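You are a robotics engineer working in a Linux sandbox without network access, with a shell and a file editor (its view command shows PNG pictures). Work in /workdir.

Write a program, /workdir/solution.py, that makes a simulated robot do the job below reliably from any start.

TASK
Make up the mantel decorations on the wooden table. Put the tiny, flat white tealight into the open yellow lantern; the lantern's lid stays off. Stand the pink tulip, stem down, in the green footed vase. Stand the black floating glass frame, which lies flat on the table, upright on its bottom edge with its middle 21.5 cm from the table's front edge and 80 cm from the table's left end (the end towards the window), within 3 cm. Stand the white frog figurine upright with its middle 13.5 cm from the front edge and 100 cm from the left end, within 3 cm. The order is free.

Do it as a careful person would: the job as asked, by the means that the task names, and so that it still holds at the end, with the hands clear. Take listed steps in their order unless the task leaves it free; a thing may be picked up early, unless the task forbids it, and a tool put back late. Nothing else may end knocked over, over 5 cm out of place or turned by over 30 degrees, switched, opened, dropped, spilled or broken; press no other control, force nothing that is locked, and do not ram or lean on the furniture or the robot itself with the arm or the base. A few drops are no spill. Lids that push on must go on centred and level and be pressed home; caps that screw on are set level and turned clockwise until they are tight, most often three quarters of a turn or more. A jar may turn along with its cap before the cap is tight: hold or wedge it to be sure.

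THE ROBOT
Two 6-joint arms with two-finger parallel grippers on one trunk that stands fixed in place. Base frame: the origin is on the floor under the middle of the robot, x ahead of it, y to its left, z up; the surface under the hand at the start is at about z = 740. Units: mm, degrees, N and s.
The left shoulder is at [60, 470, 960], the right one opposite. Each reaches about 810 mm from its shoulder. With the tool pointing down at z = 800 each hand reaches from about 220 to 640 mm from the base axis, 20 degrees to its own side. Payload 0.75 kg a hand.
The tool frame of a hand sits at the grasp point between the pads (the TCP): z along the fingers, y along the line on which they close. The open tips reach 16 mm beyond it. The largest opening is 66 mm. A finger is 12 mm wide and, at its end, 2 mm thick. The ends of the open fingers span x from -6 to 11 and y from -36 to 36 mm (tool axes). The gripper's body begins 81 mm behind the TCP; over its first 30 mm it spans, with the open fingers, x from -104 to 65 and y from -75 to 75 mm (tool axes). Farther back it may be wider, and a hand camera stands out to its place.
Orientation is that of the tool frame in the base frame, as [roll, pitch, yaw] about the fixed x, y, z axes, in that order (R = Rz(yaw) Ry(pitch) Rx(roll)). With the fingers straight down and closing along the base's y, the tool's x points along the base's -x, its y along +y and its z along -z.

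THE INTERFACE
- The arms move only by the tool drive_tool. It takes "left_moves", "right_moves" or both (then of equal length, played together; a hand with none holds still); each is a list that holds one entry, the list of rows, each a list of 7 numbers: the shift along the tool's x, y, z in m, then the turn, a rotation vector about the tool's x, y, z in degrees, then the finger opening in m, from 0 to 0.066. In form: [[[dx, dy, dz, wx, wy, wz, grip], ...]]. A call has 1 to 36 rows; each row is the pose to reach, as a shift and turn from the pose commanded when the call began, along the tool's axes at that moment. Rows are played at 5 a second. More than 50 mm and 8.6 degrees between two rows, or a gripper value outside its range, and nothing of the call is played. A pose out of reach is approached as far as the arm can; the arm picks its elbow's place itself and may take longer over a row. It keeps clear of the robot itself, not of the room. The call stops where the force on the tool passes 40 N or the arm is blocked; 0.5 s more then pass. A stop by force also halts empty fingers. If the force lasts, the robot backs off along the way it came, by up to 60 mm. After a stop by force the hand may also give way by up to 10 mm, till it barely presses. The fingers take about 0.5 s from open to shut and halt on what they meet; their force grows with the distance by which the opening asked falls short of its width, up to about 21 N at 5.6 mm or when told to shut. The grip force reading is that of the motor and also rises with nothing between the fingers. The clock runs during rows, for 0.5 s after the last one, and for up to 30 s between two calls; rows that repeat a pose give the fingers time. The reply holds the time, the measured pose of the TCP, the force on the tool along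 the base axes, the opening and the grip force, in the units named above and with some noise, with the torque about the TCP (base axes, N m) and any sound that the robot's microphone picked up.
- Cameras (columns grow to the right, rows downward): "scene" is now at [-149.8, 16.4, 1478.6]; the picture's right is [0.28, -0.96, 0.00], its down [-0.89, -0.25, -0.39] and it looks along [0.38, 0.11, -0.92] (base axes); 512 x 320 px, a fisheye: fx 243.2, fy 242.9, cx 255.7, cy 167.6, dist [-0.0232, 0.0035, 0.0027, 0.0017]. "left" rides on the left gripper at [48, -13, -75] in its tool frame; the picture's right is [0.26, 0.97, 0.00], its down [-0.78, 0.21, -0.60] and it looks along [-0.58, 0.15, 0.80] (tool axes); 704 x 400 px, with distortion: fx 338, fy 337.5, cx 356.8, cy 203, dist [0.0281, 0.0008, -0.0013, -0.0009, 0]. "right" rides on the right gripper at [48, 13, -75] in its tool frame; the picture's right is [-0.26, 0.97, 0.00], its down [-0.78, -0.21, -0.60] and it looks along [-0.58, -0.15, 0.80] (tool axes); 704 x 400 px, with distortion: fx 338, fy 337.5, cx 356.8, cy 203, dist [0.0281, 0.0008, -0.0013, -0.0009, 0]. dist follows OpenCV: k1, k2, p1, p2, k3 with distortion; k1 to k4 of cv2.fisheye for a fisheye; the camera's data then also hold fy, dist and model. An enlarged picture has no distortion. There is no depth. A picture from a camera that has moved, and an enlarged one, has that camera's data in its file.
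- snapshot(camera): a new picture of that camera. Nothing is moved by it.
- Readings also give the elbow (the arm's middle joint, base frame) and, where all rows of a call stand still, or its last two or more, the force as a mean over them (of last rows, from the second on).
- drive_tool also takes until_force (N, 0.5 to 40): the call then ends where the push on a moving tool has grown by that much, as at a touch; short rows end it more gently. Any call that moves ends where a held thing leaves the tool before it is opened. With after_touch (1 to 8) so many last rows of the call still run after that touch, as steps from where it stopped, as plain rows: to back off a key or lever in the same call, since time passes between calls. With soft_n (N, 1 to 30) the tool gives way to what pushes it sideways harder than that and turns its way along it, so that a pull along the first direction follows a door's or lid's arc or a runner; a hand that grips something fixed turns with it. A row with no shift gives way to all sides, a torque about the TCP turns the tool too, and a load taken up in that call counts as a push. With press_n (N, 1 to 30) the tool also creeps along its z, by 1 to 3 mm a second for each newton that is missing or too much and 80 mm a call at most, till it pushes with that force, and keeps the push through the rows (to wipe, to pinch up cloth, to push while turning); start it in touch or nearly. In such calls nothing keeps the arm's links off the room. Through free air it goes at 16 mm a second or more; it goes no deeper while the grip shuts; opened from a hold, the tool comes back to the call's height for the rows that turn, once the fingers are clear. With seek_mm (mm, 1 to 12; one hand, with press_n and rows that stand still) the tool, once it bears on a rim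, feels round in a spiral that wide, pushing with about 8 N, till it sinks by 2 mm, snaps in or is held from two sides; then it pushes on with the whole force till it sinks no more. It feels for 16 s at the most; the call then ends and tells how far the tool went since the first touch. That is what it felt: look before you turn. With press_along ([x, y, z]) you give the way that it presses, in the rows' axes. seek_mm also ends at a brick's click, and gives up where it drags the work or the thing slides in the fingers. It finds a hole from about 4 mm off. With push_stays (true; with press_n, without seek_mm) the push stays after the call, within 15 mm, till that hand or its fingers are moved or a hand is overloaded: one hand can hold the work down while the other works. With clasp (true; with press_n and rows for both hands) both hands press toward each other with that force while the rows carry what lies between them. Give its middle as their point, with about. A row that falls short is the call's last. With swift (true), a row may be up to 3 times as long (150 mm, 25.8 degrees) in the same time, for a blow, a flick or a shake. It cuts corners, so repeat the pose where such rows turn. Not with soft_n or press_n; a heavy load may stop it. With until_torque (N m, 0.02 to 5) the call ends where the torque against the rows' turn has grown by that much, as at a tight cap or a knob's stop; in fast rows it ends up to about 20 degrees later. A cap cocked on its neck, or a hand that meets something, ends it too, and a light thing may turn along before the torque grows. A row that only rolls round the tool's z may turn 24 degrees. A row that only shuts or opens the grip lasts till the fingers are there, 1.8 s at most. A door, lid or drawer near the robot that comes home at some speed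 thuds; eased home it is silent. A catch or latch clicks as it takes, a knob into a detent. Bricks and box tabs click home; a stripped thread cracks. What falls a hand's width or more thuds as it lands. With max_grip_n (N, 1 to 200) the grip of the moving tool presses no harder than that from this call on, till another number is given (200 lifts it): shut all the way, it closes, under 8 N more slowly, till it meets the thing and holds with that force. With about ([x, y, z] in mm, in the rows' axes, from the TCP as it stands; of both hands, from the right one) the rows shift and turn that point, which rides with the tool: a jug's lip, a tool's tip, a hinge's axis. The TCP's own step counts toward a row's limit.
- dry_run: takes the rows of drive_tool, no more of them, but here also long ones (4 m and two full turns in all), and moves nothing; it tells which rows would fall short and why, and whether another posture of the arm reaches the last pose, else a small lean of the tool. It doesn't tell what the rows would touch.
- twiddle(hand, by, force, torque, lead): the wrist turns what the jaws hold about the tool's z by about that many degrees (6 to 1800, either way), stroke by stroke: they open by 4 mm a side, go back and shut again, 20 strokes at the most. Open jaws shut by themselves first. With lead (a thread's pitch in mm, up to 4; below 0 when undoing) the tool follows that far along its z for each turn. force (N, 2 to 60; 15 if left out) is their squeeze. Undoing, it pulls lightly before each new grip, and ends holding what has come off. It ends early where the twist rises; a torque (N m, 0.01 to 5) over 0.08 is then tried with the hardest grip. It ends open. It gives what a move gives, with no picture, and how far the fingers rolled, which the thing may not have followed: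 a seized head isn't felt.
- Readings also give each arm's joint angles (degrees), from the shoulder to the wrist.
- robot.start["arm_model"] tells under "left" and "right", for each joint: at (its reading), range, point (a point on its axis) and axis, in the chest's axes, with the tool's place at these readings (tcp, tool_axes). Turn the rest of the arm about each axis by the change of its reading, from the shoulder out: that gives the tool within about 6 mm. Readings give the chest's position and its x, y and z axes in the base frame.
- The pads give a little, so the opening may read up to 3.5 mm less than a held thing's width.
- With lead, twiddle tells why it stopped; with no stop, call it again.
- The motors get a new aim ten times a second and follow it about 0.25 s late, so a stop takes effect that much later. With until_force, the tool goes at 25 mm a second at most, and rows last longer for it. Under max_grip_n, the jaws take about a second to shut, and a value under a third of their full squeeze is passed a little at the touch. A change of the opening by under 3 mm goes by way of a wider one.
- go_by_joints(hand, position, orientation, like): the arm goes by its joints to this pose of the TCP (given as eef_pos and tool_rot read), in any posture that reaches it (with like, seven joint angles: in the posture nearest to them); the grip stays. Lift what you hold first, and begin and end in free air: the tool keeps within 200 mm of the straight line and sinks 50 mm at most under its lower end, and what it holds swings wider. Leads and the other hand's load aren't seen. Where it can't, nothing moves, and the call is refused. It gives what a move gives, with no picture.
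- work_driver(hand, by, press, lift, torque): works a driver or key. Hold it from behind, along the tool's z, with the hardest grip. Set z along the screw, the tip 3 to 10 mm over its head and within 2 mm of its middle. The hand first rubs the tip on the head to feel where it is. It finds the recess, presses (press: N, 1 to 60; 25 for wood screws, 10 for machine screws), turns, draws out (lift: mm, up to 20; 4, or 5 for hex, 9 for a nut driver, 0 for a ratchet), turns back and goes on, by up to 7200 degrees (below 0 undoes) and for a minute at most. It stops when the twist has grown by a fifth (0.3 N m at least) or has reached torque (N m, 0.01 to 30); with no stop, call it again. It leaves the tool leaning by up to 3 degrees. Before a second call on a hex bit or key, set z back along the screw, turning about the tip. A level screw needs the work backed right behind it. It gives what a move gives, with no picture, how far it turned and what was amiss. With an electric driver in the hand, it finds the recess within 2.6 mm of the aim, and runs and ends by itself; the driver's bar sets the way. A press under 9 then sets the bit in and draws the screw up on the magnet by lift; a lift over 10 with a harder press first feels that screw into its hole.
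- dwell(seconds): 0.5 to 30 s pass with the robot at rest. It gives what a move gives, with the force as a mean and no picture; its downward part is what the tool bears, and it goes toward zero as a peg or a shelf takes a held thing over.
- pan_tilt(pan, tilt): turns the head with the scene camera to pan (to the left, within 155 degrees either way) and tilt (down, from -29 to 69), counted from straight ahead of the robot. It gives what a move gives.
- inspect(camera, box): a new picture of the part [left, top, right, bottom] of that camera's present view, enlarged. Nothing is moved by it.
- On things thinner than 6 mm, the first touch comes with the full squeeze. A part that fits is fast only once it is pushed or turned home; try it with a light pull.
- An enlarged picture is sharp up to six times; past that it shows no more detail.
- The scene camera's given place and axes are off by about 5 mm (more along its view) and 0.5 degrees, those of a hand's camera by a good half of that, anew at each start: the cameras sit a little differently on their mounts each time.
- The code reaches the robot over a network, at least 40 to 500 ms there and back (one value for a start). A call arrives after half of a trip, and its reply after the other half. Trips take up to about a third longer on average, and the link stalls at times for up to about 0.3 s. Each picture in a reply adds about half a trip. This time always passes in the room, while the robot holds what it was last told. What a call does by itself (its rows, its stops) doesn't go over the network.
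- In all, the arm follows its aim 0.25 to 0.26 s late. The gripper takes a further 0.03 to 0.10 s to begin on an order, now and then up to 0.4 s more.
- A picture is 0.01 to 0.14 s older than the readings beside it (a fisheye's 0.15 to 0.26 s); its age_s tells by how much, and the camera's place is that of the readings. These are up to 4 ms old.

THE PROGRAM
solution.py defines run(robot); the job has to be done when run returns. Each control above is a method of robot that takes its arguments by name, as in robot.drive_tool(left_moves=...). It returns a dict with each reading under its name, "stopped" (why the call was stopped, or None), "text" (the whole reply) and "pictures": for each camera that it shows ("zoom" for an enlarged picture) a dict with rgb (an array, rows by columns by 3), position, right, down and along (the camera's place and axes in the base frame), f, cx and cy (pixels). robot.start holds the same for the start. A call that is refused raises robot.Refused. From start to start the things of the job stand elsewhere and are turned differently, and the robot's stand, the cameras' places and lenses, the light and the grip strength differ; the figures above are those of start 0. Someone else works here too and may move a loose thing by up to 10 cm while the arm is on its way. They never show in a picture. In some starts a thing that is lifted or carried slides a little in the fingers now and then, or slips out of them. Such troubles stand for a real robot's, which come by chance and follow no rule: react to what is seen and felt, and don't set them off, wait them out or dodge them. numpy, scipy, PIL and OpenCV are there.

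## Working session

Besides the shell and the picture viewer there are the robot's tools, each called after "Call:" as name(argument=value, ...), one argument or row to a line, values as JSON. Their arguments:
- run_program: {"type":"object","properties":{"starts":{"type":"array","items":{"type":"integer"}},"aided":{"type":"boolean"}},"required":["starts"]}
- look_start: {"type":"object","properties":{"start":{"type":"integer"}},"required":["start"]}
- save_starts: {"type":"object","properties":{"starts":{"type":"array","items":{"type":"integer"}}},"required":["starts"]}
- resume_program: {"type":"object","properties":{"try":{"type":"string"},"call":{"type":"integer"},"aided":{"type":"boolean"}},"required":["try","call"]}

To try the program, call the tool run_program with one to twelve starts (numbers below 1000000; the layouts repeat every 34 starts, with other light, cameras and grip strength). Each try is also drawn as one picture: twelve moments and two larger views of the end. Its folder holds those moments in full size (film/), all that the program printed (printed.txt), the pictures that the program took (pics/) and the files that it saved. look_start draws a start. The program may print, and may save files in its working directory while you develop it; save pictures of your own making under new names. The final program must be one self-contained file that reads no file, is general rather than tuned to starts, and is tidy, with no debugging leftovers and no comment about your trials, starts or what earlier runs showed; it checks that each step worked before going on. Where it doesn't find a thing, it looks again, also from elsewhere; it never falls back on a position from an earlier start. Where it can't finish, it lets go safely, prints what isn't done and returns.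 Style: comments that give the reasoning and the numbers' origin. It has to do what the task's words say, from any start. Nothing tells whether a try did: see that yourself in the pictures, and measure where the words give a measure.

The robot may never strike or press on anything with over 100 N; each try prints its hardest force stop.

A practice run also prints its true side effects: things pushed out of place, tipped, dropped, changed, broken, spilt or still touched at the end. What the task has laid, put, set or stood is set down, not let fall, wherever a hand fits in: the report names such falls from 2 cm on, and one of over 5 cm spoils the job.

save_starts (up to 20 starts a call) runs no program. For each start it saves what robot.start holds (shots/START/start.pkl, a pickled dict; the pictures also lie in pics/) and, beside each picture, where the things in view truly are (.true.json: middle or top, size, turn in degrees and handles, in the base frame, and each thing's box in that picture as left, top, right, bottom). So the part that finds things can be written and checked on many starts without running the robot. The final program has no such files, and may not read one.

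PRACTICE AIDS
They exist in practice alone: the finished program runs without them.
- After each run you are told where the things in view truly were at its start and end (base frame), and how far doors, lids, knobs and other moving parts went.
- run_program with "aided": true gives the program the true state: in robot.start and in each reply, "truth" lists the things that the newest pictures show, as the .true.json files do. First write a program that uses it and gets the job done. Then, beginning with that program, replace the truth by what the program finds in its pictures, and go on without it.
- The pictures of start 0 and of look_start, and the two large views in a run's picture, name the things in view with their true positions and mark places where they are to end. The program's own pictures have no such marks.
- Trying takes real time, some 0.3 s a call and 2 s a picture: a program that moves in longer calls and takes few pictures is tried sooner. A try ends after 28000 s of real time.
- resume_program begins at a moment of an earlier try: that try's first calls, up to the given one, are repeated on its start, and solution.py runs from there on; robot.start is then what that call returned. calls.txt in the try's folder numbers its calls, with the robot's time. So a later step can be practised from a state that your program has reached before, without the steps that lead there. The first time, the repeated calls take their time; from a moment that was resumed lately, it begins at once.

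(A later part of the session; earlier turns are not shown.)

Call:
run_program(
  starts=[206,202,213],
  aided=true,
)

```text
start 206: the program ran to its end; ended at 568 s after 300 calls; force stops 0; side effects: none; picture: runs/039_start206/film.png
truly, at the start (base frame, mm): tealight middle [325.0, 435.0, 748.0], turned 146.0 degrees; ceramic lantern middle [495.0, 211.0, 848.0], turned -176.0 degrees; silk tulip middle [466.0, 309.0, 751.0], turned -90.0 degrees; footed vase middle [434.0, 499.0, 828.0], turned 23.0 degrees; floating frame middle [454.0, -130.0, 755.0], turned 90.0 degrees; framing table top [625.0, -100.0, 740.0], turned -90.0 degrees; frog figurine middle [388.0, -441.0, 790.0], turned -90.0 degrees; top rail middle [680.0, -350.0, 957.0], turned 78.0 degrees
truly, at the end (base frame, mm): tealight middle [495.0, 212.0, 753.0], turned 120.0 degrees; ceramic lantern middle [495.0, 211.0, 848.0], turned -176.0 degrees; silk tulip middle [426.0, 500.0, 898.0], turned -176.0 degrees; footed vase middle [434.0, 499.0, 828.0], turned 23.0 degrees; floating frame middle [520.0, -4.0, 854.0], turned 90.0 degrees; frog figurine middle [439.0, -205.0, 790.0], turned -91.0 degrees
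truly, parts that move: green candle key slides from 0 (shut) to 2 (open) mm: -0 at the start, -0 to -0 on the way, -0 at the end; cream candle key slides from 0 (shut) to 2 (open) mm: -0 at the start, -0 to -0 on the way, -0 at the end; minute hand turns from 0 (shut) to 360 (open) degrees: 0 at the start, 0 to 0 on the way, 0 at the end; second hand turns from 0 (shut) to 360 (open) degrees: -0 at the start, -0 to -0 on the way, -0 at the end; hour hand turns from 0 (shut) to 360 (open) degrees: -0 at the start, -0 to -0 on the way, -0 at the end; left framing table drawer slides from 0 (shut) to 685 (open) mm: 0 at the start, 0 to 0 on the way, 0 at the end; winding key turns from 0 (shut) to 360 (open) degrees: 0 at the start, 0 to 0 on the way, 0 at the end; right framing table drawer slides from 0 (shut) to 685 (open) mm: 0 at the start, 0 to 0 on the way, 0 at the end
All four decorations are in place.

start 202: the program ran to its end; ended at 697 s after 354 calls; force stops 0; side effects: none; picture: runs/039_start202/film.png
truly, at the start (base frame, mm): tealight middle [317.0, 193.0, 748.0], turned -45.0 degrees; ceramic lantern middle [420.0, 150.0, 848.0], turned -90.0 degrees; silk tulip middle [366.0, 259.0, 751.0], turned -90.0 degrees; footed vase middle [314.0, 390.0, 828.0], turned 177.0 degrees; floating frame middle [354.0, -180.0, 755.0], turned 90.0 degrees; framing table top [525.0, -150.0, 740.0], turned -90.0 degrees; frog figurine middle [390.0, -491.0, 790.0], turned -90.0 degrees; glazed poppy photo middle [353.0, -180.0, 756.0], turned 90.0 degrees; floating frame pane middle [353.0, -180.0, 754.0], turned 90.0 degrees; top rail middle [457.0, -180.0, 755.0], turned 90.0 degrees
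truly, at the end (base frame, mm): tealight middle [422.0, 150.0, 753.0], turned -31.0 degrees; ceramic lantern middle [420.0, 150.0, 848.0], turned -90.0 degrees; silk tulip middle [318.0, 374.0, 892.0], turned 33.0 degrees; footed vase middle [314.0, 390.0, 828.0], turned 177.0 degrees; floating frame middle [420.0, -53.0, 854.0], turned 89.0 degrees; frog figurine middle [338.0, -251.0, 790.0], turned -87.0 degrees; lantern lid middle [350.0, 600.0, 790.0], turned -90.0 degrees; top rail middle [580.0, -400.0, 957.0], turned 78.0 degrees
truly, parts that move: cream candle key slides from 0 (shut) to 2 (open) mm: -0 at the start, -0 to -0 on the way, -0 at the end; minute hand turns from 0 (shut) to 360 (open) degrees: 0 at the start, 0 to 0 on the way, 0 at the end; second hand turns from 0 (shut) to 360 (open) degrees: -0 at the start, -0 to -0 on the way, -0 at the end; hour hand turns from 0 (shut) to 360 (open) degrees: -0 at the start, -0 to -0 on the way, -0 at the end; green candle key slides from 0 (shut) to 2 (open) mm: -0 at the start, -0 to -0 on the way, -0 at the end; walnut frame easel leg turns from 0 (shut) to 32 (open) degrees: -0 at the start, -0 to -0 on the way, -0 at the end; right framing table drawer slides from 0 (shut) to 685 (open) mm: 0 at the start, 0 to 0 on the way, 0 at the end; power key slides from 0 (shut) to 2 (open) mm: -0 at the start, -0 to -0 on the way, -0 at the end
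Putting the tulip into the vase: the tulip is not seen in the fingers.
All four decorations are in place.

start 213: the program ran to its end; ended at 498 s after 273 calls; force stops 0; side effects: none; picture: runs/039_start213/film.png
truly, at the start (base frame, mm): tealight middle [405.0, 488.0, 748.0], turned -58.0 degrees; ceramic lantern middle [389.0, 174.0, 848.0], turned 93.0 degrees; silk tulip middle [466.0, 309.0, 751.0], turned -90.0 degrees; footed vase middle [522.0, 496.0, 828.0], turned -116.0 degrees; floating frame middle [454.0, -130.0, 755.0], turned 90.0 degrees; framing table top [625.0, -100.0, 740.0], turned -90.0 degrees; frog figurine middle [376.0, -432.0, 790.0], turned -90.0 degrees; glazed poppy photo middle [453.0, -130.0, 756.0], turned 90.0 degrees; floating frame pane middle [453.0, -130.0, 754.0], turned 90.0 degrees
truly, at the end (base frame, mm): tealight middle [386.0, 174.0, 753.0], turned -129.0 degrees; ceramic lantern middle [389.0, 174.0, 848.0], turned 93.0 degrees; silk tulip middle [520.0, 512.0, 892.0], turned -156.0 degrees; footed vase middle [522.0, 496.0, 828.0], turned -116.0 degrees; floating frame middle [519.0, -2.0, 854.0], turned 90.0 degrees; frog figurine middle [440.0, -203.0, 790.0], turned -90.0 degrees
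truly, parts that move: green candle key slides from 0 (shut) to 2 (open) mm: -0 at the start, -0 to -0 on the way, -0 at the end; minute hand turns from 0 (shut) to 360 (open) degrees: 0 at the start, 0 to 0 on the way, 0 at the end; hour hand turns from 0 (shut) to 360 (open) degrees: -0 at the start, -0 to -0 on the way, -0 at the end; cream candle key slides from 0 (shut) to 2 (open) mm: -0 at the start, -0 to -0 on the way, -0 at the end; left framing table drawer slides from 0 (shut) to 685 (open) mm: 0 at the start, 0 to 0 on the way, 0 at the end; second hand turns from 0 (shut) to 360 (open) degrees: -0 at the start, -0 to -0 on the way, -0 at the end; winding key turns from 0 (shut) to 360 (open) degrees: 0 at the start, 0 to 0 on the way, 0 at the end; right framing table drawer slides from 0 (shut) to 685 (open) mm: 0 at the start, 0 to 0 on the way, 0 at the end
All four decorations are in place.
```

```bash
cd /workdir; ls; ls runs | tail -8; wc -l src/*.py; for s in 206 202 213; do echo == $s; grep -v "^ *$" runs/039_start$s/log.txt | cut -c1-200 | head -90; done
```

```text
__pycache__
dev
mk.sh
mont.py
pics
runs
shots
solution.py
src
src_v1
src_v2
start0
tab.py
038_start208
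038_start209
038_start210
038_start211
038_start212
039_start202
039_start206
039_start213
   625 src/a_core.py
   196 src/b_shapes.py
   431 src/c_seeing.py
   152 src/d_room.py
   371 src/e_plans.py
   449 src/f_job.py
  2224 total
== 206
  138 #51  calib rms 0.32 n14 [-6.8  4.8  6.1 -0.3 -0.9 -0.3] [(array([-0.4, -0.6,  0.9,  3.1, -2. ,  2.9]), array([-1.9, -1. ,  3.6])), (array([-0.4,  0. ,  0.3, -0.3,  1.6, -1.4]), array([ 1.1, -0.4
  138 #51  table [308.9 793.4] -0.50 true [305. 800.]
  138 #61     upd lantern seen err [-4.3 -5.4] moved 0 yaw 0
  138 #61     upd vase seen err [ 1.  -5.5] moved 0 yaw 0
  138 #61     upd frame seen err [-4.9 -4.3] moved 0 yaw -91
  138 #61     upd frog seen err [-6.1 -2. ] moved 0 yaw 1
  138 #61     upd tulip seen err [ 5.2 -5.7] moved 0 yaw 0
  138 #61     upd tealight seen err [ 2.9 -3. ] moved 0 yaw 0
  138 #61  tealight_done  -> False (0s)
  180 #69        upd vase seen err [ 3.5 -2.6] moved 4 yaw 0
  182 #72        upd vase seen err [ 3.2 -2.6] moved 0 yaw 0
  188 #76    come_in tealight gap 18 tilt 40 n5 q[33, 31, 126, -41, 55, -23] miss [-3.   2.1 -1.7] F [ 0.2 -2.3  5.1] -> True (19s)
  189 #77   take  -> left w 36.6 grasp [-2.1 -7.7 17.4] (36s)
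  193 #78      held tealight in tool [ 3.6 -0.6 13. ] tilt 1 w 36.6 z 818
  206 #87    release [[388.0, -441.0, 790.0], 0] -> None (10s)
  206 #87   set_down  -> None (13s)
  218 #95        upd vase seen err [ 2.4 -0.8] moved 2 yaw 0
  223 #99        upd vase hidden err [ 2.4 -0.8] moved 0 yaw 0
  229 #102    come_in tealight gap 18 tilt 0 n9 q[15, 19, 133, 0, 28, 15] miss [-2.2  0.1 -0.3] F [1.8 0.3 6.4] -> True (23s)
  230 #103   take  -> left w 36.2 grasp [-2.  -0.1 18.2] (37s)
  233 #104      held tealight in tool [0.  3.7 8.9] tilt 0 w 36.4 z 871
  238 #107       upd lantern seen err [-0.2 -4.6] moved 4 yaw 0
  241 #108       follow miss left [-0.  -0.3 -0.1  0.1  0.1  0.3] F [ 22.1 -14.3   6.5] q [31. 31. 54. -0. 95.  2.]
  244 #111       held tealight in tool [2.7 5.  9.3] tilt 0 w 36.4 z 1006
  244 #113       upd lantern seen err [-0.2 -5.4] moved 1 yaw 0
  247 #114       follow miss left [-0.  -0.1  0.  -0.1  0.3 -0.1] F [ 22.5 -15.4   5. ] q [31. 32. 60. -0. 89.  1.]
  252 #118   come_in lantern gap 16 tilt 1 n5 q[32, 31, 64, 0, 85, 2] miss [ 5.7  1.5 -0.1] F [ 5.3 -3.1  7.3] -> True (28s)
  253 #119   SOUND heard: thud
  253 #119      truth tealight [495.0, 212.0, 949.0] -> [495.0, 212.0, 753.0] yaw 120.0 tilt 0
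  258 #122      follow miss left [ 0.1 -0.   0.  -0.1 -0.1  0. ] F [-24.3  15.4 -10.8] q [32. 32. 51. -0. 97.  2.]
  258 #122  put_tealight  -> None (181s)
  265 #126   look_down  -> True (9s)
  265 #126  tealight_done  -> True (11s)
  265 #126  tulip_done  -> False (0s)
  287 #142        upd vase seen err [ 3.1 -2.1] moved 1 yaw 0
  292 #144    come_in tulip gap 18 tilt 0 n11 q[29, 25, 121, 0, 34, 29] miss [0.6 1.7 0.5] F [-4.7  4.5  9. ] -> True (25s)
  293 #145       truth silk tulip [466.0, 309.0, 751.0] -> [465.0, 320.0, 753.0] yaw -84.0 tilt 86
  293 #145   take  -> left w 1.7 grasp [-207.4   -0.2   12.3] (50s)
  299 #146      held tulip in tool [-97.1  17.3   2.2] tilt 86 w 1.3 z 1012
  305 #147      held tulip in tool [-93.8  11.7   2.4] tilt 85 w 1.3 z 931
  309 #148      held tulip in tool [-95.6  11.9   5.2] tilt 87 w 1.3 z 773
  314 #152        truth silk tulip [395.0, 205.0, 756.0] -> [384.0, 201.0, 767.0] yaw -87.0 tilt 94
  318 #155    release [[388.0, -441.0, 790.0], 0] -> None (10s)
  318 #155   set_down  -> None (12s)
  326 #158       upd tulip seen err [13. -5.] moved 3 yaw -96
  340 #164        upd lantern seen err [ 0.2 -5.7] moved 4 yaw 0
  340 #164        upd tulip seen err [12.7 -4.9] moved 1 yaw -96
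  348 #171        upd lantern seen err [-3.6 -7.6] moved 4 yaw 0
  348 #171        upd tulip seen err [12.3 -4.8] moved 0 yaw -96
  353 #173    come_in tulip gap 18 tilt 0 n11 q[49, 45, 80, 0, 55, -47] miss [-0.2  0.8 -0.4] F [ 2.6 -6.3  4.9] -> True (26s)
  354 #174       truth silk tulip [384.0, 201.0, 768.0] -> [393.0, 202.0, 769.0] yaw -154.0 tilt 94
  354 #174   take  -> left w 13.1 grasp [-0.9  0.6 -3.8] (50s)
  367 #177      follow miss left [ 0.  -0.1  0.6  0.2 -0.2 -0.2] F [-16.6  18.1  -9.1] q [ 49.  29.  57.   0.  94. -47.]
  367 #177      held tulip in tool [111.5  -3.3 -10.6] tilt 94 w 12.7 z 1013
  374 #178      held tulip in tool [105.5   4.3 -12.3] tilt 7 w 12.7 z 1196
  374 #182     held_tulip was [ 435.9  493.1 1091.7] true [[414.0, 499.0, 1091.0], 7] -> mid [ 419.9  494.9 1092.9] tilt 8 (8s)
  374 #182    look_at_tulip  -> False (10s)
  374 #182   come_in vase gap 18 tilt 87 n13 q[-12, -8, 156, -20, -57, 10] miss [  1.    1.8 193.7] F [12.9 -0.4  3.2] -> False (10s)
  379 #187     held_tulip was [ 439.9  494.9 1090.4] true [[435.0, 499.0, 1087.0], 2] -> mid [ 439.9  494.9 1090.4] tilt 0 (8s)
  379 #187    look_at_tulip  -> True (10s)
  382 #192     held_tulip was [ 438.   493.2 1074.3] true [[433.0, 497.0, 1071.0], 2] -> mid [ 438.   493.2 1074.3] tilt 0 (8s)
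  382 #192    look_at_tulip  -> True (10s)
  393 #197   come_in vase gap 18 tilt 95 n13 q[-13, 1, 156, -18, -73, 7] miss [-0.6 -0.7  5. ] F [ 2.4  2.3 12.4] -> True (44s)
  398 #201       truth silk tulip [433.0, 498.0, 899.0] -> [426.0, 500.0, 898.0] yaw -176.0 tilt 6
  401 #202   release [[388.0, -441.0, 790.0], 0] -> None (15s)
  401 #202  put_tulip  -> None (266s)
  411 #209  tulip_done  -> True (21s)
  417 #211  frame_done  -> False (9s)
  434 #224    come_in frame gap 18 tilt 0 n5 q[50, 34, 98, 0, 48, -39] miss [-1.  -2.2 -0.5] F [-4.5 -5.1  4.6] -> True (18s)
  435 #225   take  -> right w 17.0 grasp [   1.9 -105.8   18.2] (30s)
  436 #226      held frame in tool [  -7.3 -108.2   18.3] tilt 90 w 17.0 z 774
  445 #232    release [[388.0, -441.0, 790.0], 0] -> None (9s)
  445 #232   set_down  -> None (11s)
  467 #246    come_in frame gap 18 tilt 10 n5 q[32, 55, 58, 9, 63, -60] miss [1.  1.7 1.8] F [-16.9 -11.7   3.2] -> True (18s)
  468 #247   take  -> right w 16.1 grasp [  1.1 106.9  21.1] (30s)
  483 #249      held frame in tool [ -1.6 103.2  25.7] tilt 1 w 16.2 z 958
  492 #255    release [[388.0, -441.0, 790.0], 0] -> None (11s)
  492 #255   set_down  -> None (14s)
  492 #255  put_frame  -> None (123s)
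  499 #257  frame_done  -> True (11s)
  499 #258  frog_done  -> False (2s)
  516 #271    come_in frog gap 18 tilt 0 n6 q[7, 13, 124, 0, 43, -83] miss [-0.5  0.3 -1. ] F [1.7 0.6 6. ] -> True (20s)
  517 #272       truth frog figurine [388.0, -441.0, 790.0] -> [386.0, -441.0, 790.0] yaw -88.0 tilt 3
  517 #272   take  -> right w 34.3 grasp [ 5.2 15.4 78.9] (31s)
  523 #273      held frog in tool [13.8  4.3 28.3] tilt 2 w 34.3 z 833
  523 #275    held_frog true [[434.0, -207.0, 805.0], 2] -> back 0.6 side -2.0 c [ 429.1 -209.6  803.7] (6s)
  523 #275   look_at_frog  -> 4.171097656365523 (6s)
  531 #280        grip 39/200 frog [439.0, -205.0, 791.0] 2 -> [439.0, -205.0, 790.0] 0 z 819.8
  533 #282        grip 66/200 frog [439.0, -205.0, 790.0] 0 -> [439.0, -205.0, 790.0] 0 z 820.2
  536 #283    release [[439.0, -205.0, 790.0], 0] -> None (10s)
== 202
  138 #51  calib rms 0.32 n14 [-1.1  2.8  7.9  0.1  0.8 -1.2] [(array([ 0.5, -0.3,  0.4, -0.6, -0.2,  0.2]), array([ 1.1, -1.4, -1. ])), (array([-0.2, -0.2,  0.5,  0.2,  1.4,  0.8]), array([-0.3,  1.3
  138 #51  table [205.2 748.5] -0.30 true [205. 750.]
  138 #61     upd lantern seen err [-5.7 -1. ] moved 0 yaw 0
  138 #61     upd vase seen err [-2.7 -0.5] moved 0 yaw 0
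  138 #61     upd frame seen err [-6.1  0.2] moved 0 yaw -90
  138 #61     upd frog seen err [-5.3  1.2] moved 0 yaw 1
  138 #61     upd tulip seen err [ 3.7 -0.3] moved 0 yaw 1
  138 #61     upd tealight seen err [-1.4  0.7] moved 0 yaw 0
  138 #61  tealight_done  -> False (0s)
  183 #70        upd vase seen err [0.4 2.3] moved 4 yaw 0
  192 #76        upd vase seen err [-0.5  2.5] moved 1 yaw 0
  201 #81    come_in tealight gap 14 tilt 40 n9 q[40, 25, 143, -27, -29, 8] miss [ 1.9 -1.5  1.9] F [-5.7  5.4  9.4] -> True (35s)
  202 #82       truth tealight [317.0, 193.0, 748.0] -> [320.0, 193.0, 749.0] yaw -45.0 tilt 0
  202 #82   take  -> left w 36.3 grasp [-3.5  7.8 20.9] (56s)
  212 #84      held tealight in tool [-1.6  3.3 15. ] tilt 0 w 36.3 z 996
  222 #86      follow miss left [-0.1 -0.   0.1 -6.7  0.4  6.7] F [-5.7 10.   4.6] q [ 61.  16. 125.  34.  -1. -33.]
  226 #87      follow miss left [-0.4 -0.1  0.1 -2.8  0.1  2.5] F [-7.5  9.5  7.2] q [ 61.  35. 110.   6.  -5.  -5.]
  229 #89      held tealight in tool [ 1.   2.7 16.4] tilt 0 w 36.3 z 772
  239 #96    release [[390.0, -491.0, 790.0], 0] -> None (7s)
  239 #96   set_down  -> None (9s)
  242 #97      follow miss left [ -0.1   0.1  -0.3 -21.3   0.6  21. ] F [  6.4 -11.8  -8.8] q [ 61.  16. 125.  13.  -1. -12.]
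  271 #114        follow miss left [-0.  -0.1 -0.3  0.1 -0.2 -0.1] F [ 12.5 -22.2  -6.4] q [61. 50. 65.  0. 64.  1.]
  272 #115    come_in tealight gap 18 tilt 0 n5 q[61, 52, 66, 0, 62, 1] miss [1.  1.2 0.3] F [ 0.2 -2.   5. ] -> True (24s)
  273 #116   take  -> left w 36.4 grasp [-0.1  1.3 18.8] (45s)
  276 #117      held tealight in tool [-2.   3.5 10.6] tilt 1 w 36.4 z 809
  292 #130   come_in lantern gap 17 tilt 0 n5 q[42, 25, 74, 0, 80, -3] miss [ 3.2 -1.  -0.1] F [ 4.5 -3.   6.1] -> True (32s)
  294 #131   SOUND heard: thud
  294 #131      truth tealight [422.0, 150.0, 948.0] -> [422.0, 150.0, 753.0] yaw -31.0 tilt 0
  298 #134  put_tealight  -> None (243s)
  307 #138   look_down  -> True (11s)
  307 #138  tealight_done  -> True (13s)
  307 #138  tulip_done  -> False (0s)
  329 #153        upd vase seen err [0.3 1.4] moved 1 yaw 0
  334 #155    come_in tulip gap 11 tilt 0 n9 q[46, 20, 133, 0, 27, 47] miss [-1.4  1.5  0.7] F [-6.6  6.9 10.9] -> True (22s)
  335 #156       truth silk tulip [366.0, 259.0, 751.0] -> [365.0, 267.0, 751.0] yaw -83.0 tilt 86
  335 #156   take  -> left w 1.4 grasp [-209.6   -5.9    9.9] (49s)
  341 #157      held tulip in tool [-101.9   12.     4.9] tilt 86 w 1.5 z 997
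  347 #158      held tulip in tool [-98.8  15.5   5.5] tilt 87 w 1.5 z 996
  357 #162        truth silk tulip [332.0, 157.0, 755.0] -> [308.0, 158.0, 752.0] yaw -3.0 tilt 87
  361 #165    release [[390.0, -491.0, 790.0], 0] -> None (10s)
  361 #165   set_down  -> None (13s)
  368 #168       upd tulip seen err [-0.7 -1.7] moved 25 yaw -96
  387 #174        upd tulip seen err [-0.9 -2.3] moved 1 yaw -96
  394 #180        upd tulip seen err [-0.7 -2.6] moved 0 yaw -96
  400 #183    come_in tulip gap 18 tilt 0 n11 q[60, 42, 86, 0, 52, -35] miss [-0.7 -0.2 -0.3] F [ 3.7 -4.5  5.7] -> True (27s)
  401 #184   take  -> left w 13.6 grasp [-0.8  0.8 -4.1] (64s)
  413 #187      held tulip in tool [106.9   3.3   4.3] tilt 89 w 13.0 z 1001
  420 #192     held_tulip was [ 308.7  389.7 1329.3] true [[308.0, 397.0, 1327.0], 2] -> None (8s)
  420 #192    look_at_tulip TROUBLE the tulip is not seen in the fingers
  420 #192   come_in TROUBLE the tulip is not seen in the fingers
  420 #192  put_tulip TROUBLE the tulip is not seen in the fingers
  439 #197       truth silk tulip [309.0, 158.0, 755.0] -> [312.0, 159.0, 755.0] yaw -6.0 tilt 89
  441 #199       truth silk tulip [312.0, 159.0, 755.0] -> [312.0, 159.0, 752.0] yaw -5.0 tilt 87
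  443 #200   release [[390.0, -491.0, 790.0], 0] -> None (11s)
  457 #213      upd tulip seen err [-0.8 -1.4] moved 3 yaw -97
  457 #213  recover  -> None (76s)
  457 #213  tulip_done  -> False (0s)
  457 #214      upd tulip seen err [-0.4 -0.4] moved 1 yaw -97
  457 #216       upd tulip seen err [-0.5 -0.8] moved 0 yaw -97
  474 #222        upd tulip seen err [-1.7 -0.4] moved 2 yaw -98
  482 #229        upd tulip seen err [-2.1 -0.6] moved 0 yaw -98
  488 #233    come_in tulip gap 18 tilt 0 n12 q[60, 41, 87, 0, 52, 143] miss [-2.2 -0.2 -1. ] F [-4.2  7.6  4.3] -> True (30s)
  490 #234   take  -> left w 12.9 grasp [ 0.1 -2.2 -2.3] (46s)
  502 #237      held tulip in tool [-105.8   -2.8    3.9] tilt 88 w 12.7 z 981
  508 #242     held_tulip was [ 307.3  388.3 1088.2] true [[308.0, 394.0, 1088.0], 1] -> mid [ 305.6  391.7 1088.3] tilt 2 (7s)
  508 #242    look_at_tulip  -> True (10s)
  513 #249     held_tulip was [ 308.6  387.9 1073.9] true [[310.0, 394.0, 1074.0], 1] -> mid [ 307.   391.3 1073.9] tilt 2 (7s)
  513 #249    look_at_tulip  -> True (9s)
  521 #252   come_in vase gap 18 tilt 87 n13 q[-25, 7, 135, 67, 103, 34] miss [0.1 0.1 1. ] F [0.7 1.7 9.2] -> True (38s)
  527 #256       truth silk tulip [311.0, 393.0, 899.0] -> [318.0, 374.0, 892.0] yaw 32.0 tilt 20
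  530 #257   release [[390.0, -491.0, 790.0], 0] -> None (14s)
  530 #257  put_tulip  -> None (143s)
  538 #264  tulip_done  -> True (18s)
  545 #266  frame_done  -> False (8s)
  562 #280    come_in frame gap 18 tilt 0 n5 q[36, 41, 84, 0, 55, -53] miss [-3.  -0.8 -2.6] F [-2.4 -2.   5.1] -> True (19s)
  564 #281   take  -> right w 16.4 grasp [  2.5 102.4  16.9] (32s)
  565 #282      held frame in tool [-2.8 99.7 18.5] tilt 90 w 16.4 z 773
  573 #288    release [[390.0, -491.0, 790.0], 0] -> None (8s)
  573 #288   set_down  -> None (11s)
  594 #301    come_in frame gap 18 tilt 0 n5 q[35, 43, 79, 0, 57, -54] miss [ 1.1 -0.9 -0.7] F [-11.4  -8.8   3.8] -> True (18s)
  595 #302   take  -> right w 16.5 grasp [  1.6 106.1  17.9] (30s)
  608 #304      held frame in tool [ -2.5 105.   23.2] tilt 2 w 16.5 z 959
  618 #311    release [[390.0, -491.0, 790.0], 0] -> None (13s)
  618 #311   set_down  -> None (19s)
  618 #311  put_frame  -> None (120s)
  625 #313  frame_done  -> True (11s)
  625 #314  frog_done  -> False (3s)
  639 #325    come_in frog gap 18 tilt 0 n6 q[-1, 13, 124, 0, 43, -91] miss [-0.2  0.5 -0.8] F [-0.5  1.2  6.2] -> True (19s)
  641 #326       truth frog figurine [390.0, -491.0, 790.0] -> [389.0, -491.0, 790.0] yaw -88.0 tilt 3
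  641 #326   take  -> right w 34.7 grasp [ 5.6 15.1 79.2] (32s)
== 213
  136 #51  calib rms 0.34 n14 [-1.5  0.1  2.9  0.1  0.4  0.1] [(array([-0.3, -0.1,  0.3,  0.5,  0.8, -1.3]), array([-4.8,  0.6,  1.7])), (array([ 0.2,  0.4, -0.1,  0.2,  0.6, -1.6]), array([1.7, 0.9, 
  136 #51  table [298.5 799.6] 0.30 true [305. 800.]
  136 #61     upd lantern seen err [-4.5  2. ] moved 0 yaw 0
  136 #61     upd vase seen err [-6.   2.1] moved 0 yaw 0
  136 #61     upd frame seen err [-2.4  2.7] moved 0 yaw -90
  136 #61     upd frog seen err [1.2 4. ] moved 0 yaw 1
  136 #61     upd tulip seen err [5.4 3.4] moved 0 yaw 1
  136 #61     upd tealight seen err [-2.8  3.8] moved 0 yaw 0
  136 #61  tealight_done  -> False (0s)
  188 #79    come_in tealight gap 18 tilt 40 n9 q[20, 31, 125, -61, 47, -33] miss [-1.  -1.3  1.7] F [-5.7  1.4  6.8] -> True (27s)
  189 #80   take  -> left w 36.7 grasp [-2.3 -9.3 20.4] (43s)
  193 #81      held tealight in tool [-0.3  4.7 14.8] tilt 0 w 36.7 z 853
  206 #90    release [[376.0, -432.0, 790.0], 0] -> None (9s)
  206 #90   set_down  -> None (12s)
  228 #104    come_in tealight gap 18 tilt 0 n7 q[-6, 18, 135, 0, 27, 24] miss [-0.1 -1.5  1.3] F [ 4.6 -0.7  6.3] -> True (17s)
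  229 #105   take  -> left w 36.4 grasp [ 0.3 -0.4 19.6] (31s)
  232 #106      held tealight in tool [-0.8 -2.7 11.3] tilt 0 w 36.3 z 840
  238 #107      held tealight in tool [-0.4  1.4 10.8] tilt 0 w 36.3 z 1025
  248 #119   come_in lantern gap 18 tilt 0 n5 q[42, 17, 86, 0, 77, -3] miss [-0.4 -1.5 -0.3] F [ 2.8 -1.3  7.6] -> True (24s)
  250 #120   SOUND heard: thud
  250 #120      truth tealight [386.0, 175.0, 949.0] -> [386.0, 174.0, 753.0] yaw -129.0 tilt 0
  254 #123  put_tealight  -> None (173s)
  262 #127   look_down  -> True (12s)
  262 #127  tealight_done  -> True (14s)
  262 #127  tulip_done  -> False (0s)
  262 #128      upd tulip seen err [1.2 3.3] moved 3 yaw 1
  262 #129      upd vase seen err [-2.7  4.9] moved 4 yaw 0
  262 #130       upd tulip seen err [-2.   4.4] moved 3 yaw 2
  262 #131       upd vase seen err [-2.9  4.9] moved 0 yaw 0
  276 #136        upd tulip seen err [1.8 3.3] moved 4 yaw 1
  287 #145    come_in tulip gap 16 tilt 20 n9 q[19, 41, 91, -14, 30, 32] miss [ 6.3 -0.3  1.4] F [-15.9   6.2   5.9] -> True (27s)
  288 #146       truth silk tulip [466.0, 309.0, 751.0] -> [466.0, 302.0, 754.0] yaw -84.0 tilt 89
  288 #146   take  -> left w 15.6 grasp [1.8 6.2 2.7] (44s)
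  299 #149      held tulip in tool [105.5 -11.8 -31.5] tilt 89 w 15.5 z 920
  308 #151      held tulip in tool [109.    0.9 -29.4] tilt 2 w 14.8 z 1194
  308 #155     held_tulip was [ 517.3  506.2 1087. ] true [[520.0, 511.0, 1081.0], 2] -> mid [ 516.3  511.5 1087.1] tilt 3 (7s)
  308 #155    look_at_tulip  -> False (9s)
  308 #155   come_in vase gap 18 tilt 107 n13 q[-29, 39, 95, 97, 108, -132] miss [ -1.3   1.3 189.1] F [-7.  -5.5  1.1] -> False (9s)
  310 #160     held_tulip was [ 517.9  501.7 1088.8] true [[522.0, 500.0, 1082.0], 1] -> mid [ 517.9  501.7 1088.8] tilt 0 (6s)
  310 #160    look_at_tulip  -> True (8s)
  313 #165     held_tulip was [ 517.2  502.3 1074.6] true [[521.0, 501.0, 1068.0], 1] -> mid [ 517.2  502.3 1074.6] tilt 0 (7s)
  313 #165    look_at_tulip  -> True (9s)
  322 #169   come_in vase gap 18 tilt 110 n13 q[-29, 40, 96, 99, 110, -133] miss [0.7 1.4 7.5] F [-11.8  -6.4  11.2] -> True (35s)
  327 #173       truth silk tulip [522.0, 506.0, 899.0] -> [520.0, 512.0, 892.0] yaw -156.0 tilt 20
  330 #174   release [[376.0, -432.0, 790.0], 0] -> None (13s)
  330 #174  put_tulip  -> None (144s)
  343 #182  tulip_done  -> True (21s)
  348 #184  frame_done  -> False (8s)
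  365 #198    come_in frame gap 18 tilt 0 n5 q[50, 35, 96, 0, 49, -40] miss [-0.8  0.6  1. ] F [2.8 3.1 5.5] -> True (20s)
  367 #199   take  -> right w 17.2 grasp [   0.1 -106.6   18.9] (32s)
  368 #200      held frame in tool [   2.6 -108.6   20.2] tilt 90 w 17.2 z 775
  376 #206    release [[376.0, -432.0, 790.0], 0] -> None (9s)
  376 #206   set_down  -> None (12s)
  387 #209       follow miss right [ 0.   0.1  0.2 -0.1 -0.1 -0.3] F [-23.  -15.1   1.3] q [ 32.  51.  51.   9.  72. -60.]
  393 #217        follow miss right [ 0.1  0.2 -0.3 -0.   0.2 -0.1] F [25.1 15.2 -6.3] q [ 32.  55.  54.   9.  66. -61.]
  395 #218        follow miss right [ 0.1 -0.1  0.   0.  -0.  -0.1] F [-21.8 -13.8   4.6] q [ 33.  56.  54.   9.  65. -61.]
  395 #218    come_in frame gap 18 tilt 10 n5 q[32, 57, 53, 9, 65, -61] miss [-1.2 -0.   0.6] F [-21.8 -13.8   4.6] -> True (17s)
  396 #219   take  -> right w 16.5 grasp [  1.8 105.1  20.9] (30s)
  410 #221      held frame in tool [  4.7 104.   25.2] tilt 2 w 16.4 z 958
  418 #227    release [[376.0, -432.0, 790.0], 0] -> None (11s)
  418 #227   set_down  -> None (14s)
  418 #227  put_frame  -> None (131s)
  426 #229  frame_done  -> True (9s)
  426 #230  frog_done  -> False (2s)
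  443 #244    come_in frog gap 18 tilt 0 n6 q[10, 12, 125, 0, 43, -81] miss [-0.1 -0.1 -0.3] F [2.6 0.4 7.2] -> True (20s)
  444 #245   take  -> right w 35.3 grasp [ 4.6 15.1 79.3] (29s)
  450 #246      held frog in tool [18.9  4.8 44.4] tilt 4 w 36.2 z 836
  450 #248    held_frog true [[434.0, -205.0, 791.0], 4] -> back 1.5 side -2.6 c [ 432.5 -201.   791.1] (6s)
  450 #248   look_at_frog  -> 5.171456975454863 (6s)
  459 #254        grip 41/200 frog [440.0, -203.0, 790.0] 0 -> [440.0, -203.0, 790.0] 0 z 834.1
  462 #256        grip 66/200 frog [440.0, -203.0, 790.0] 0 -> [440.0, -203.0, 790.0] 0 z 834.1
  464 #257    release [[440.0, -203.0, 790.0], 0] -> None (8s)
  464 #257   stand_frog  -> None (21s)
  464 #257  put_frog  -> None (63s)
  468 #259      upd frog seen err [-0.4  4. ] moved 4 yaw 1
  468 #259  frog_done  -> True (8s)
  478 #263   look_down  -> True (12s)
  478 #263  tealight_done  -> True (15s)
  492 #270  tulip_done  -> True (23s)
  498 #272  frame_done  -> True (8s)
  498 #273  frog_done  -> True (2s)
  498 #273  real 891
```

```bash
cd /workdir; cat mk.sh; cat src/a_core.py | sed -n 1,330p
```

```text
cd /workdir; if [ "$1" = dev ]; then cat src/*.py dev/wrap.py > solution.py; else cat src/*.py > solution.py; fi; python -m py_compile solution.py && python -m pyflakes solution.py 2>/dev/null; wc -l solution.py
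from contextlib import suppress
from itertools import product
from typing import NamedTuple

import cv2
import numpy as np
from scipy.optimize import least_squares, minimize
from scipy.spatial.transform import Rotation

TABLE_Z = 740.0                   # height of the table top, from the robot's description
UP = np.array([0.0, 0.0, 1.0])
DOWN = np.diag([-1.0, 1.0, -1.0])  # tool axes with the fingers down, closing along y
WIDE = 66.0                       # largest opening
FULL_SQUEEZE = 200                # as max_grip_n: no limit


class Trouble(Exception):
    """A step did not work out; the caller looks again and retries or gives up."""


# ---------------------------------------------------------------- geometry

def rot_x(deg):
    c, s = np.cos(np.radians(deg)), np.sin(np.radians(deg))
    return np.array([[1, 0, 0], [0, c, -s], [0, s, c]])


def rot_y(deg):
    c, s = np.cos(np.radians(deg)), np.sin(np.radians(deg))
    return np.array([[c, 0, s], [0, 1, 0], [-s, 0, c]])


def rot_z(deg):
    c, s = np.cos(np.radians(deg)), np.sin(np.radians(deg))
    return np.array([[c, -s, 0], [s, c, 0], [0, 0, 1]])


def turn(vector):
    """Rotation matrix of a rotation vector in degrees."""
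    return cv2.Rodrigues(np.radians(np.asarray(vector, float)))[0]


def turn_vector(matrix):
    return Rotation.from_matrix(matrix).as_rotvec(degrees=True)


def norm(v):
    return float(np.linalg.norm(v))


def unit(v):
    return np.asarray(v, float) / (norm(v) + 1e-12)


def heading(v):
    return float(np.degrees(np.arctan2(v[1], v[0])))


def wrap(deg, period=360.0):
    return (deg + period / 2) % period - period / 2


def angle_between(a, b):
    return float(np.degrees(np.arccos(np.clip(unit(a) @ unit(b), -1, 1))))


def at_height(xy, z):
    return np.array([xy[0], xy[1], z], float)


class Pose(NamedTuple):
    """A place, and axes as the columns of a matrix; a @ b is b given in a's frame."""

    position: np.ndarray
    axes: np.ndarray = np.eye(3)

    def __matmul__(self, other):
        return Pose(self.apply(other.position), self.axes @ other.axes)

    def apply(self, points):
        return np.asarray(points, float) @ self.axes.T + self.position

    def local(self, points):
        return (np.asarray(points, float) - self.position) @ self.axes

    def inverse(self):
        return Pose(self.local(np.zeros(3)), self.axes.T)

    def shifted(self, shift):
        return Pose(self.position + np.asarray(shift, float), self.axes)

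    def turned(self, matrix, about=None):
        about = self.position if about is None else about
        return Pose(about + matrix @ (self.position - about), matrix @ self.axes)


def lengths(vectors):
    return np.sqrt(np.einsum("ij,ij->i", vectors, vectors))


def to_segments(points, starts, ends):
    """For each segment (rows) and point: the distance, and how far along (0 to 1) the nearest spot is."""
    way = ends - starts
    span = (way ** 2).sum(1, keepdims=True) + 1e-9
    onto = way @ points.T - (way * starts).sum(1, keepdims=True)
    along = np.clip(onto / span, 0, 1)
    square = lengths(points) ** 2 - 2 * starts @ points.T + (starts ** 2).sum(1, keepdims=True)
    return np.sqrt(np.abs(square + along * (along * span - 2 * onto))), along


def to_box(points, low, high):
    return lengths(np.maximum(0, np.maximum(low - points, points - high)))


# -------------------------------------------------------------- kinematics

# Link lengths and joint ranges are those of robot.start["arm_model"], without its locked
# third joint. The left arm is the mirror image of the right one.
UPPER_ARM = np.array([59.55, 0.0, 300.0])
FOREARM = 300.0
HAND = 199.7
JOINT_RANGE = np.array([[-175, 175], [-104, 70], [2, 178], [-175, 175], [-105, 126], [-175, 175.0]])
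MIRROR = {"left": -1, "right": 1}
PARK = np.array([0.0, -45, 110, 0, 113, 0])  # hand high beside the head camera's view of the table


def shoulder(side):
    return np.array([60.0, -470.0 * MIRROR[side], 960.0])


def chain(side, q):
    """Elbow, wrist, TCP and tool axes at the six joint angles q."""
    s = MIRROR[side]
    axes = rot_z(s * q[0]) @ rot_y(q[1])
    elbow = shoulder(side) + axes @ UPPER_ARM
    axes = axes @ rot_y(q[2])
    wrist = elbow + axes[:, 2] * FOREARM
    axes = axes @ rot_z(s * q[3]) @ rot_y(q[4]) @ rot_z(s * q[5])
    return elbow, wrist, wrist + axes[:, 2] * HAND, axes


def forward(side, q):
    return chain(side, q)[2:]


def inverse(side, tcp, axes, like):
    """Joint angles (elbow up, wrist nearest to `like`) for a pose, or None.

    Seven degrees are kept from each stop, for the joints' zero errors and friction, and the
    elbow stays bent by 14 degrees, where the arm still follows a straight line well.
    """
    s = MIRROR[side]
    wrist = tcp - axes[:, 2] * HAND - shoulder(side)
    upper = norm(UPPER_ARM)
    cosine = (wrist @ wrist - upper ** 2 - FOREARM ** 2) / (2 * upper * FOREARM)
    if not -1 < cosine < np.cos(np.radians(14)):
        return None
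    bend = np.arccos(cosine)
    kink = np.degrees(np.arctan2(UPPER_ARM[0], UPPER_ARM[2]))
    lean = np.degrees(np.arctan2(np.hypot(wrist[0], wrist[1]), wrist[2])
                      - np.arctan2(FOREARM * np.sin(bend), upper + FOREARM * np.cos(bend)))
    m = (rot_z(heading(wrist)) @ rot_y(lean + np.degrees(bend))).T @ axes
    found = []
    for flip in (1, -1):
        q = np.array([s * heading(wrist), lean - kink, np.degrees(bend) + kink,
                      s * heading(flip * m[:2, 2]),
                      flip * np.degrees(np.arccos(np.clip(m[2, 2], -1, 1))),
                      s * heading([-flip * m[2, 0], flip * m[2, 1]])])
        if np.all(q > JOINT_RANGE[:, 0] + 7) and np.all(q < JOINT_RANGE[:, 1] - 7):
            found.append(q)
    return min(found, key=lambda q: np.abs(q - like).sum()) if found else None


def straight(side, q, tcp, axes, step=15.0):
    """Joint path along a straight line from the joint angles q to a pose, or None."""
    tcp0, axes0 = forward(side, q)
    swing = turn_vector(axes0.T @ axes)
    count = int(max(norm(tcp - tcp0) / step, norm(swing) / 4)) + 1
    path = []
    for t in np.arange(1, count + 1) / count:
        nxt = inverse(side, tcp0 + t * (tcp - tcp0), axes0 @ turn(t * swing), q)
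        if nxt is None or np.abs(nxt - q).max() > 25:   # out of reach, or the wrist would flip
            return None
        q = nxt
        path.append(q)
    return path


def joint_line(q0, q1, step=3.0):
    count = int(np.abs(q1 - q0).max() / step) + 1
    return [q0 + (q1 - q0) * t for t in np.arange(1, count + 1) / count]


def joint_lag(side, q):
    """Sag and friction of the soft joints in degrees: a joint rests at command + sag -+ friction.

    The figures were fitted to the readings after to-and-fro moves of each joint. Only the
    shoulder's depend much on posture, through the torque of the arm's weight (N m).
    """
    elbow, wrist, tcp, _ = chain(side, q)
    out = rot_z(MIRROR[side] * q[0])[:, 0]
    lever = (np.array([elbow, wrist, tcp]) - shoulder(side)) @ out / 1000
    torque = lever @ [8.2, 8.0, 3.5]
    sag = np.array([0, 0.2 + 0.155 * torque, 0.5, 0, 0, 0])
    friction = np.array([0.22, 0.52 + 0.095 * abs(torque), 0.48, 0.22, 0.3, 0.2])
    return sag, friction


class Arm:
    """One arm, driven in true joint angles: the readings plus the calibrated zero errors."""

    def __init__(self, robot, side):
        self.robot, self.side = robot, side
        self.zero = np.zeros(6)    # true minus read joint angles
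        self.mount = np.zeros(6)   # the hand camera's shift and turn on its mount, in tool axes
        self.drift = np.zeros(6)   # sag beyond joint_lag, learnt on the way; a load shows here
        self.grip = WIDE
        self.squeeze = FULL_SQUEEZE
        self.command = None        # the joint command that the next rows count from
        self.trail = []            # true joint angles passed since the last grasp
        self.balks = []            # and those at which the arm was stopped or held back
        self._read(robot.start)

    def _read(self, reply):
        self.read = np.delete(np.array(reply[self.side + "_joint angles"], float), 2)
        self.width = float(reply[self.side + "_width"])
        self.force = np.array(reply[self.side + "_wrist_force"], float)

    @property
    def q(self):
        return self.read + self.zero

    @property
    def tcp(self):
        return forward(self.side, self.q)[0]

    @property
    def pose(self):
        return Pose(*forward(self.side, self.q))

    def anchor(self, q=None):
        """Make the command known, at the start and after a stop, by sending the arm where it is.

        With true joint angles q, the arm goes there by its joints instead.
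        """
        read = self.read if q is None else q - self.zero
        self.command = read - joint_lag(self.side, read)[0] - self.drift
        tcp, axes = forward(self.side, self.command)
        try:
            self._read(self.robot.go_by_joints(
                hand=self.side, position=tcp.tolist(),
                orientation=Rotation.from_matrix(axes).as_euler("xyz", degrees=True).tolist(),
                like=np.insert(self.command, 2, 0).tolist()))
        except self.robot.Refused:
            pass   # the estimate is within the joints' friction, and `drift` takes up the rest

    def _play(self, commands, **options):
        """Send joint commands as rows of drive_tool; return why it stopped early, or None."""
        aims, commands = [self.command, *commands], []
        for a, b in zip(aims, aims[1:]):   # a row may take 50 mm and 8.6 degrees
            step = Pose(*forward(self.side, a)).inverse() @ Pose(*forward(self.side, b))
            count = int(max(norm(step.position) / 42, norm(turn_vector(step.axes)) / 7.5)) + 1
            commands += [a + (b - a) * t for t in np.arange(1, count + 1) / count]
        for first in range(0, len(commands), 36):
            part = commands[first:first + 36]
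            tcp0, axes0 = forward(self.side, self.command)
            rows = []
            for q in part:
                tcp, axes = forward(self.side, q)
                rows.append([*(axes0.T @ (tcp - tcp0) / 1000).tolist(),
                             *turn_vector(axes0.T @ axes).tolist(), self.grip / 1000])
            try:
                reply = self.robot.drive_tool(**{self.side + "_moves": [rows]}, **options)
            except self.robot.Refused as refusal:
                raise Trouble(f"a move of the {self.side} arm was refused: {refusal}") from None
            self._read(reply)
            self.command = part[-1]
            if reply["stopped"]:
                self.anchor()
                return reply["stopped"]
        return None

    def follow(self, path, speed=150.0, learn=True):
        """Run through true joint angles at about `speed` mm/s, leading each joint by its lag."""
        knots = np.array([self.q, *path]) - self.zero
        poses = [forward(self.side, q) for q in knots]
        # A row lasts 0.2 s. Turns count 5 mm a degree, and 30 mm a row (so 6 degrees) leaves
        # room under drive_tool's limits for the lead.
        spans = [max(norm(b[0] - a[0]), 5 * norm(turn_vector(a[1].T @ b[1])), 4 * np.abs(d).max(), 1e-6)
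                 for a, b, d in zip(poses, poses[1:], np.diff(knots, axis=0))]
        length = np.r_[0, np.cumsum(spans)]
        stride = min(0.2 * speed, 30.0)
        marks = np.linspace(0, length[-1], int(length[-1] / stride) + 2)
        if length[-1] > 2 * stride > 20:   # ease in and out
            marks = np.sort(np.r_[marks, 0.3 * marks[1], marks[-1] - 0.3 * marks[1]])
        points = np.array([np.interp(marks, length, knots[:, j]) for j in range(6)]).T
        commands, way, held = [], np.zeros(6), points[0].copy()
        for q in points[1:]:
            moving = np.abs(q - held) > 0.08   # about one step of the joints' encoders
            way[moving] = np.sign(q - held)[moving]
            held[moving] = q[moving]
            sag, friction = joint_lag(self.side, q)
            commands.append(q - sag - self.drift + way * friction)
        stopped = self._play(commands + commands[-1:])
        if stopped or norm(self.tcp - forward(self.side, path[-1])[0]) > 22:   # twice the worst sag
            self.trail += path[:int(np.argmin([norm(q - self.q) for q in path]))]
            self.balks.append(self.q)
            if not stopped:
                self.anchor()
            raise Trouble(f"the {self.side} arm " + (f"was stopped: {stopped}" if stopped else "fell short of its aim"))
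        self.trail += path
        miss = self.read - points[-1]
        if learn and np.abs(miss).max() < 3:   # more is no sag: a contact, or another posture
            self.drift = np.clip(self.drift + 0.6 * np.abs(way) * miss, -2, 2)

    def move(self, pose, speed=150.0, within=None, learn=True):
        """Go straight to a pose; with `within` (mm), correct until the TCP is that near."""
        for _ in range(3 if within else 1):
            if within and norm(self.tcp - pose.position) <= within:
                return
            path = straight(self.side, self.q, *pose)
            if path is None:
                raise Trouble(f"the {self.side} arm cannot reach {np.round(pose.position)}")
            self.follow(path, speed, learn)

    def lower(self, pose):
        """Go down to a pose, or till something in the way bears the hand.

        Friction can hold a loaded arm back by a centimetre, so the aim goes on in steps of 4 mm
        for as long as the TCP is too high and still follows. The soft arm gives 1 to 2 N a mm.
```

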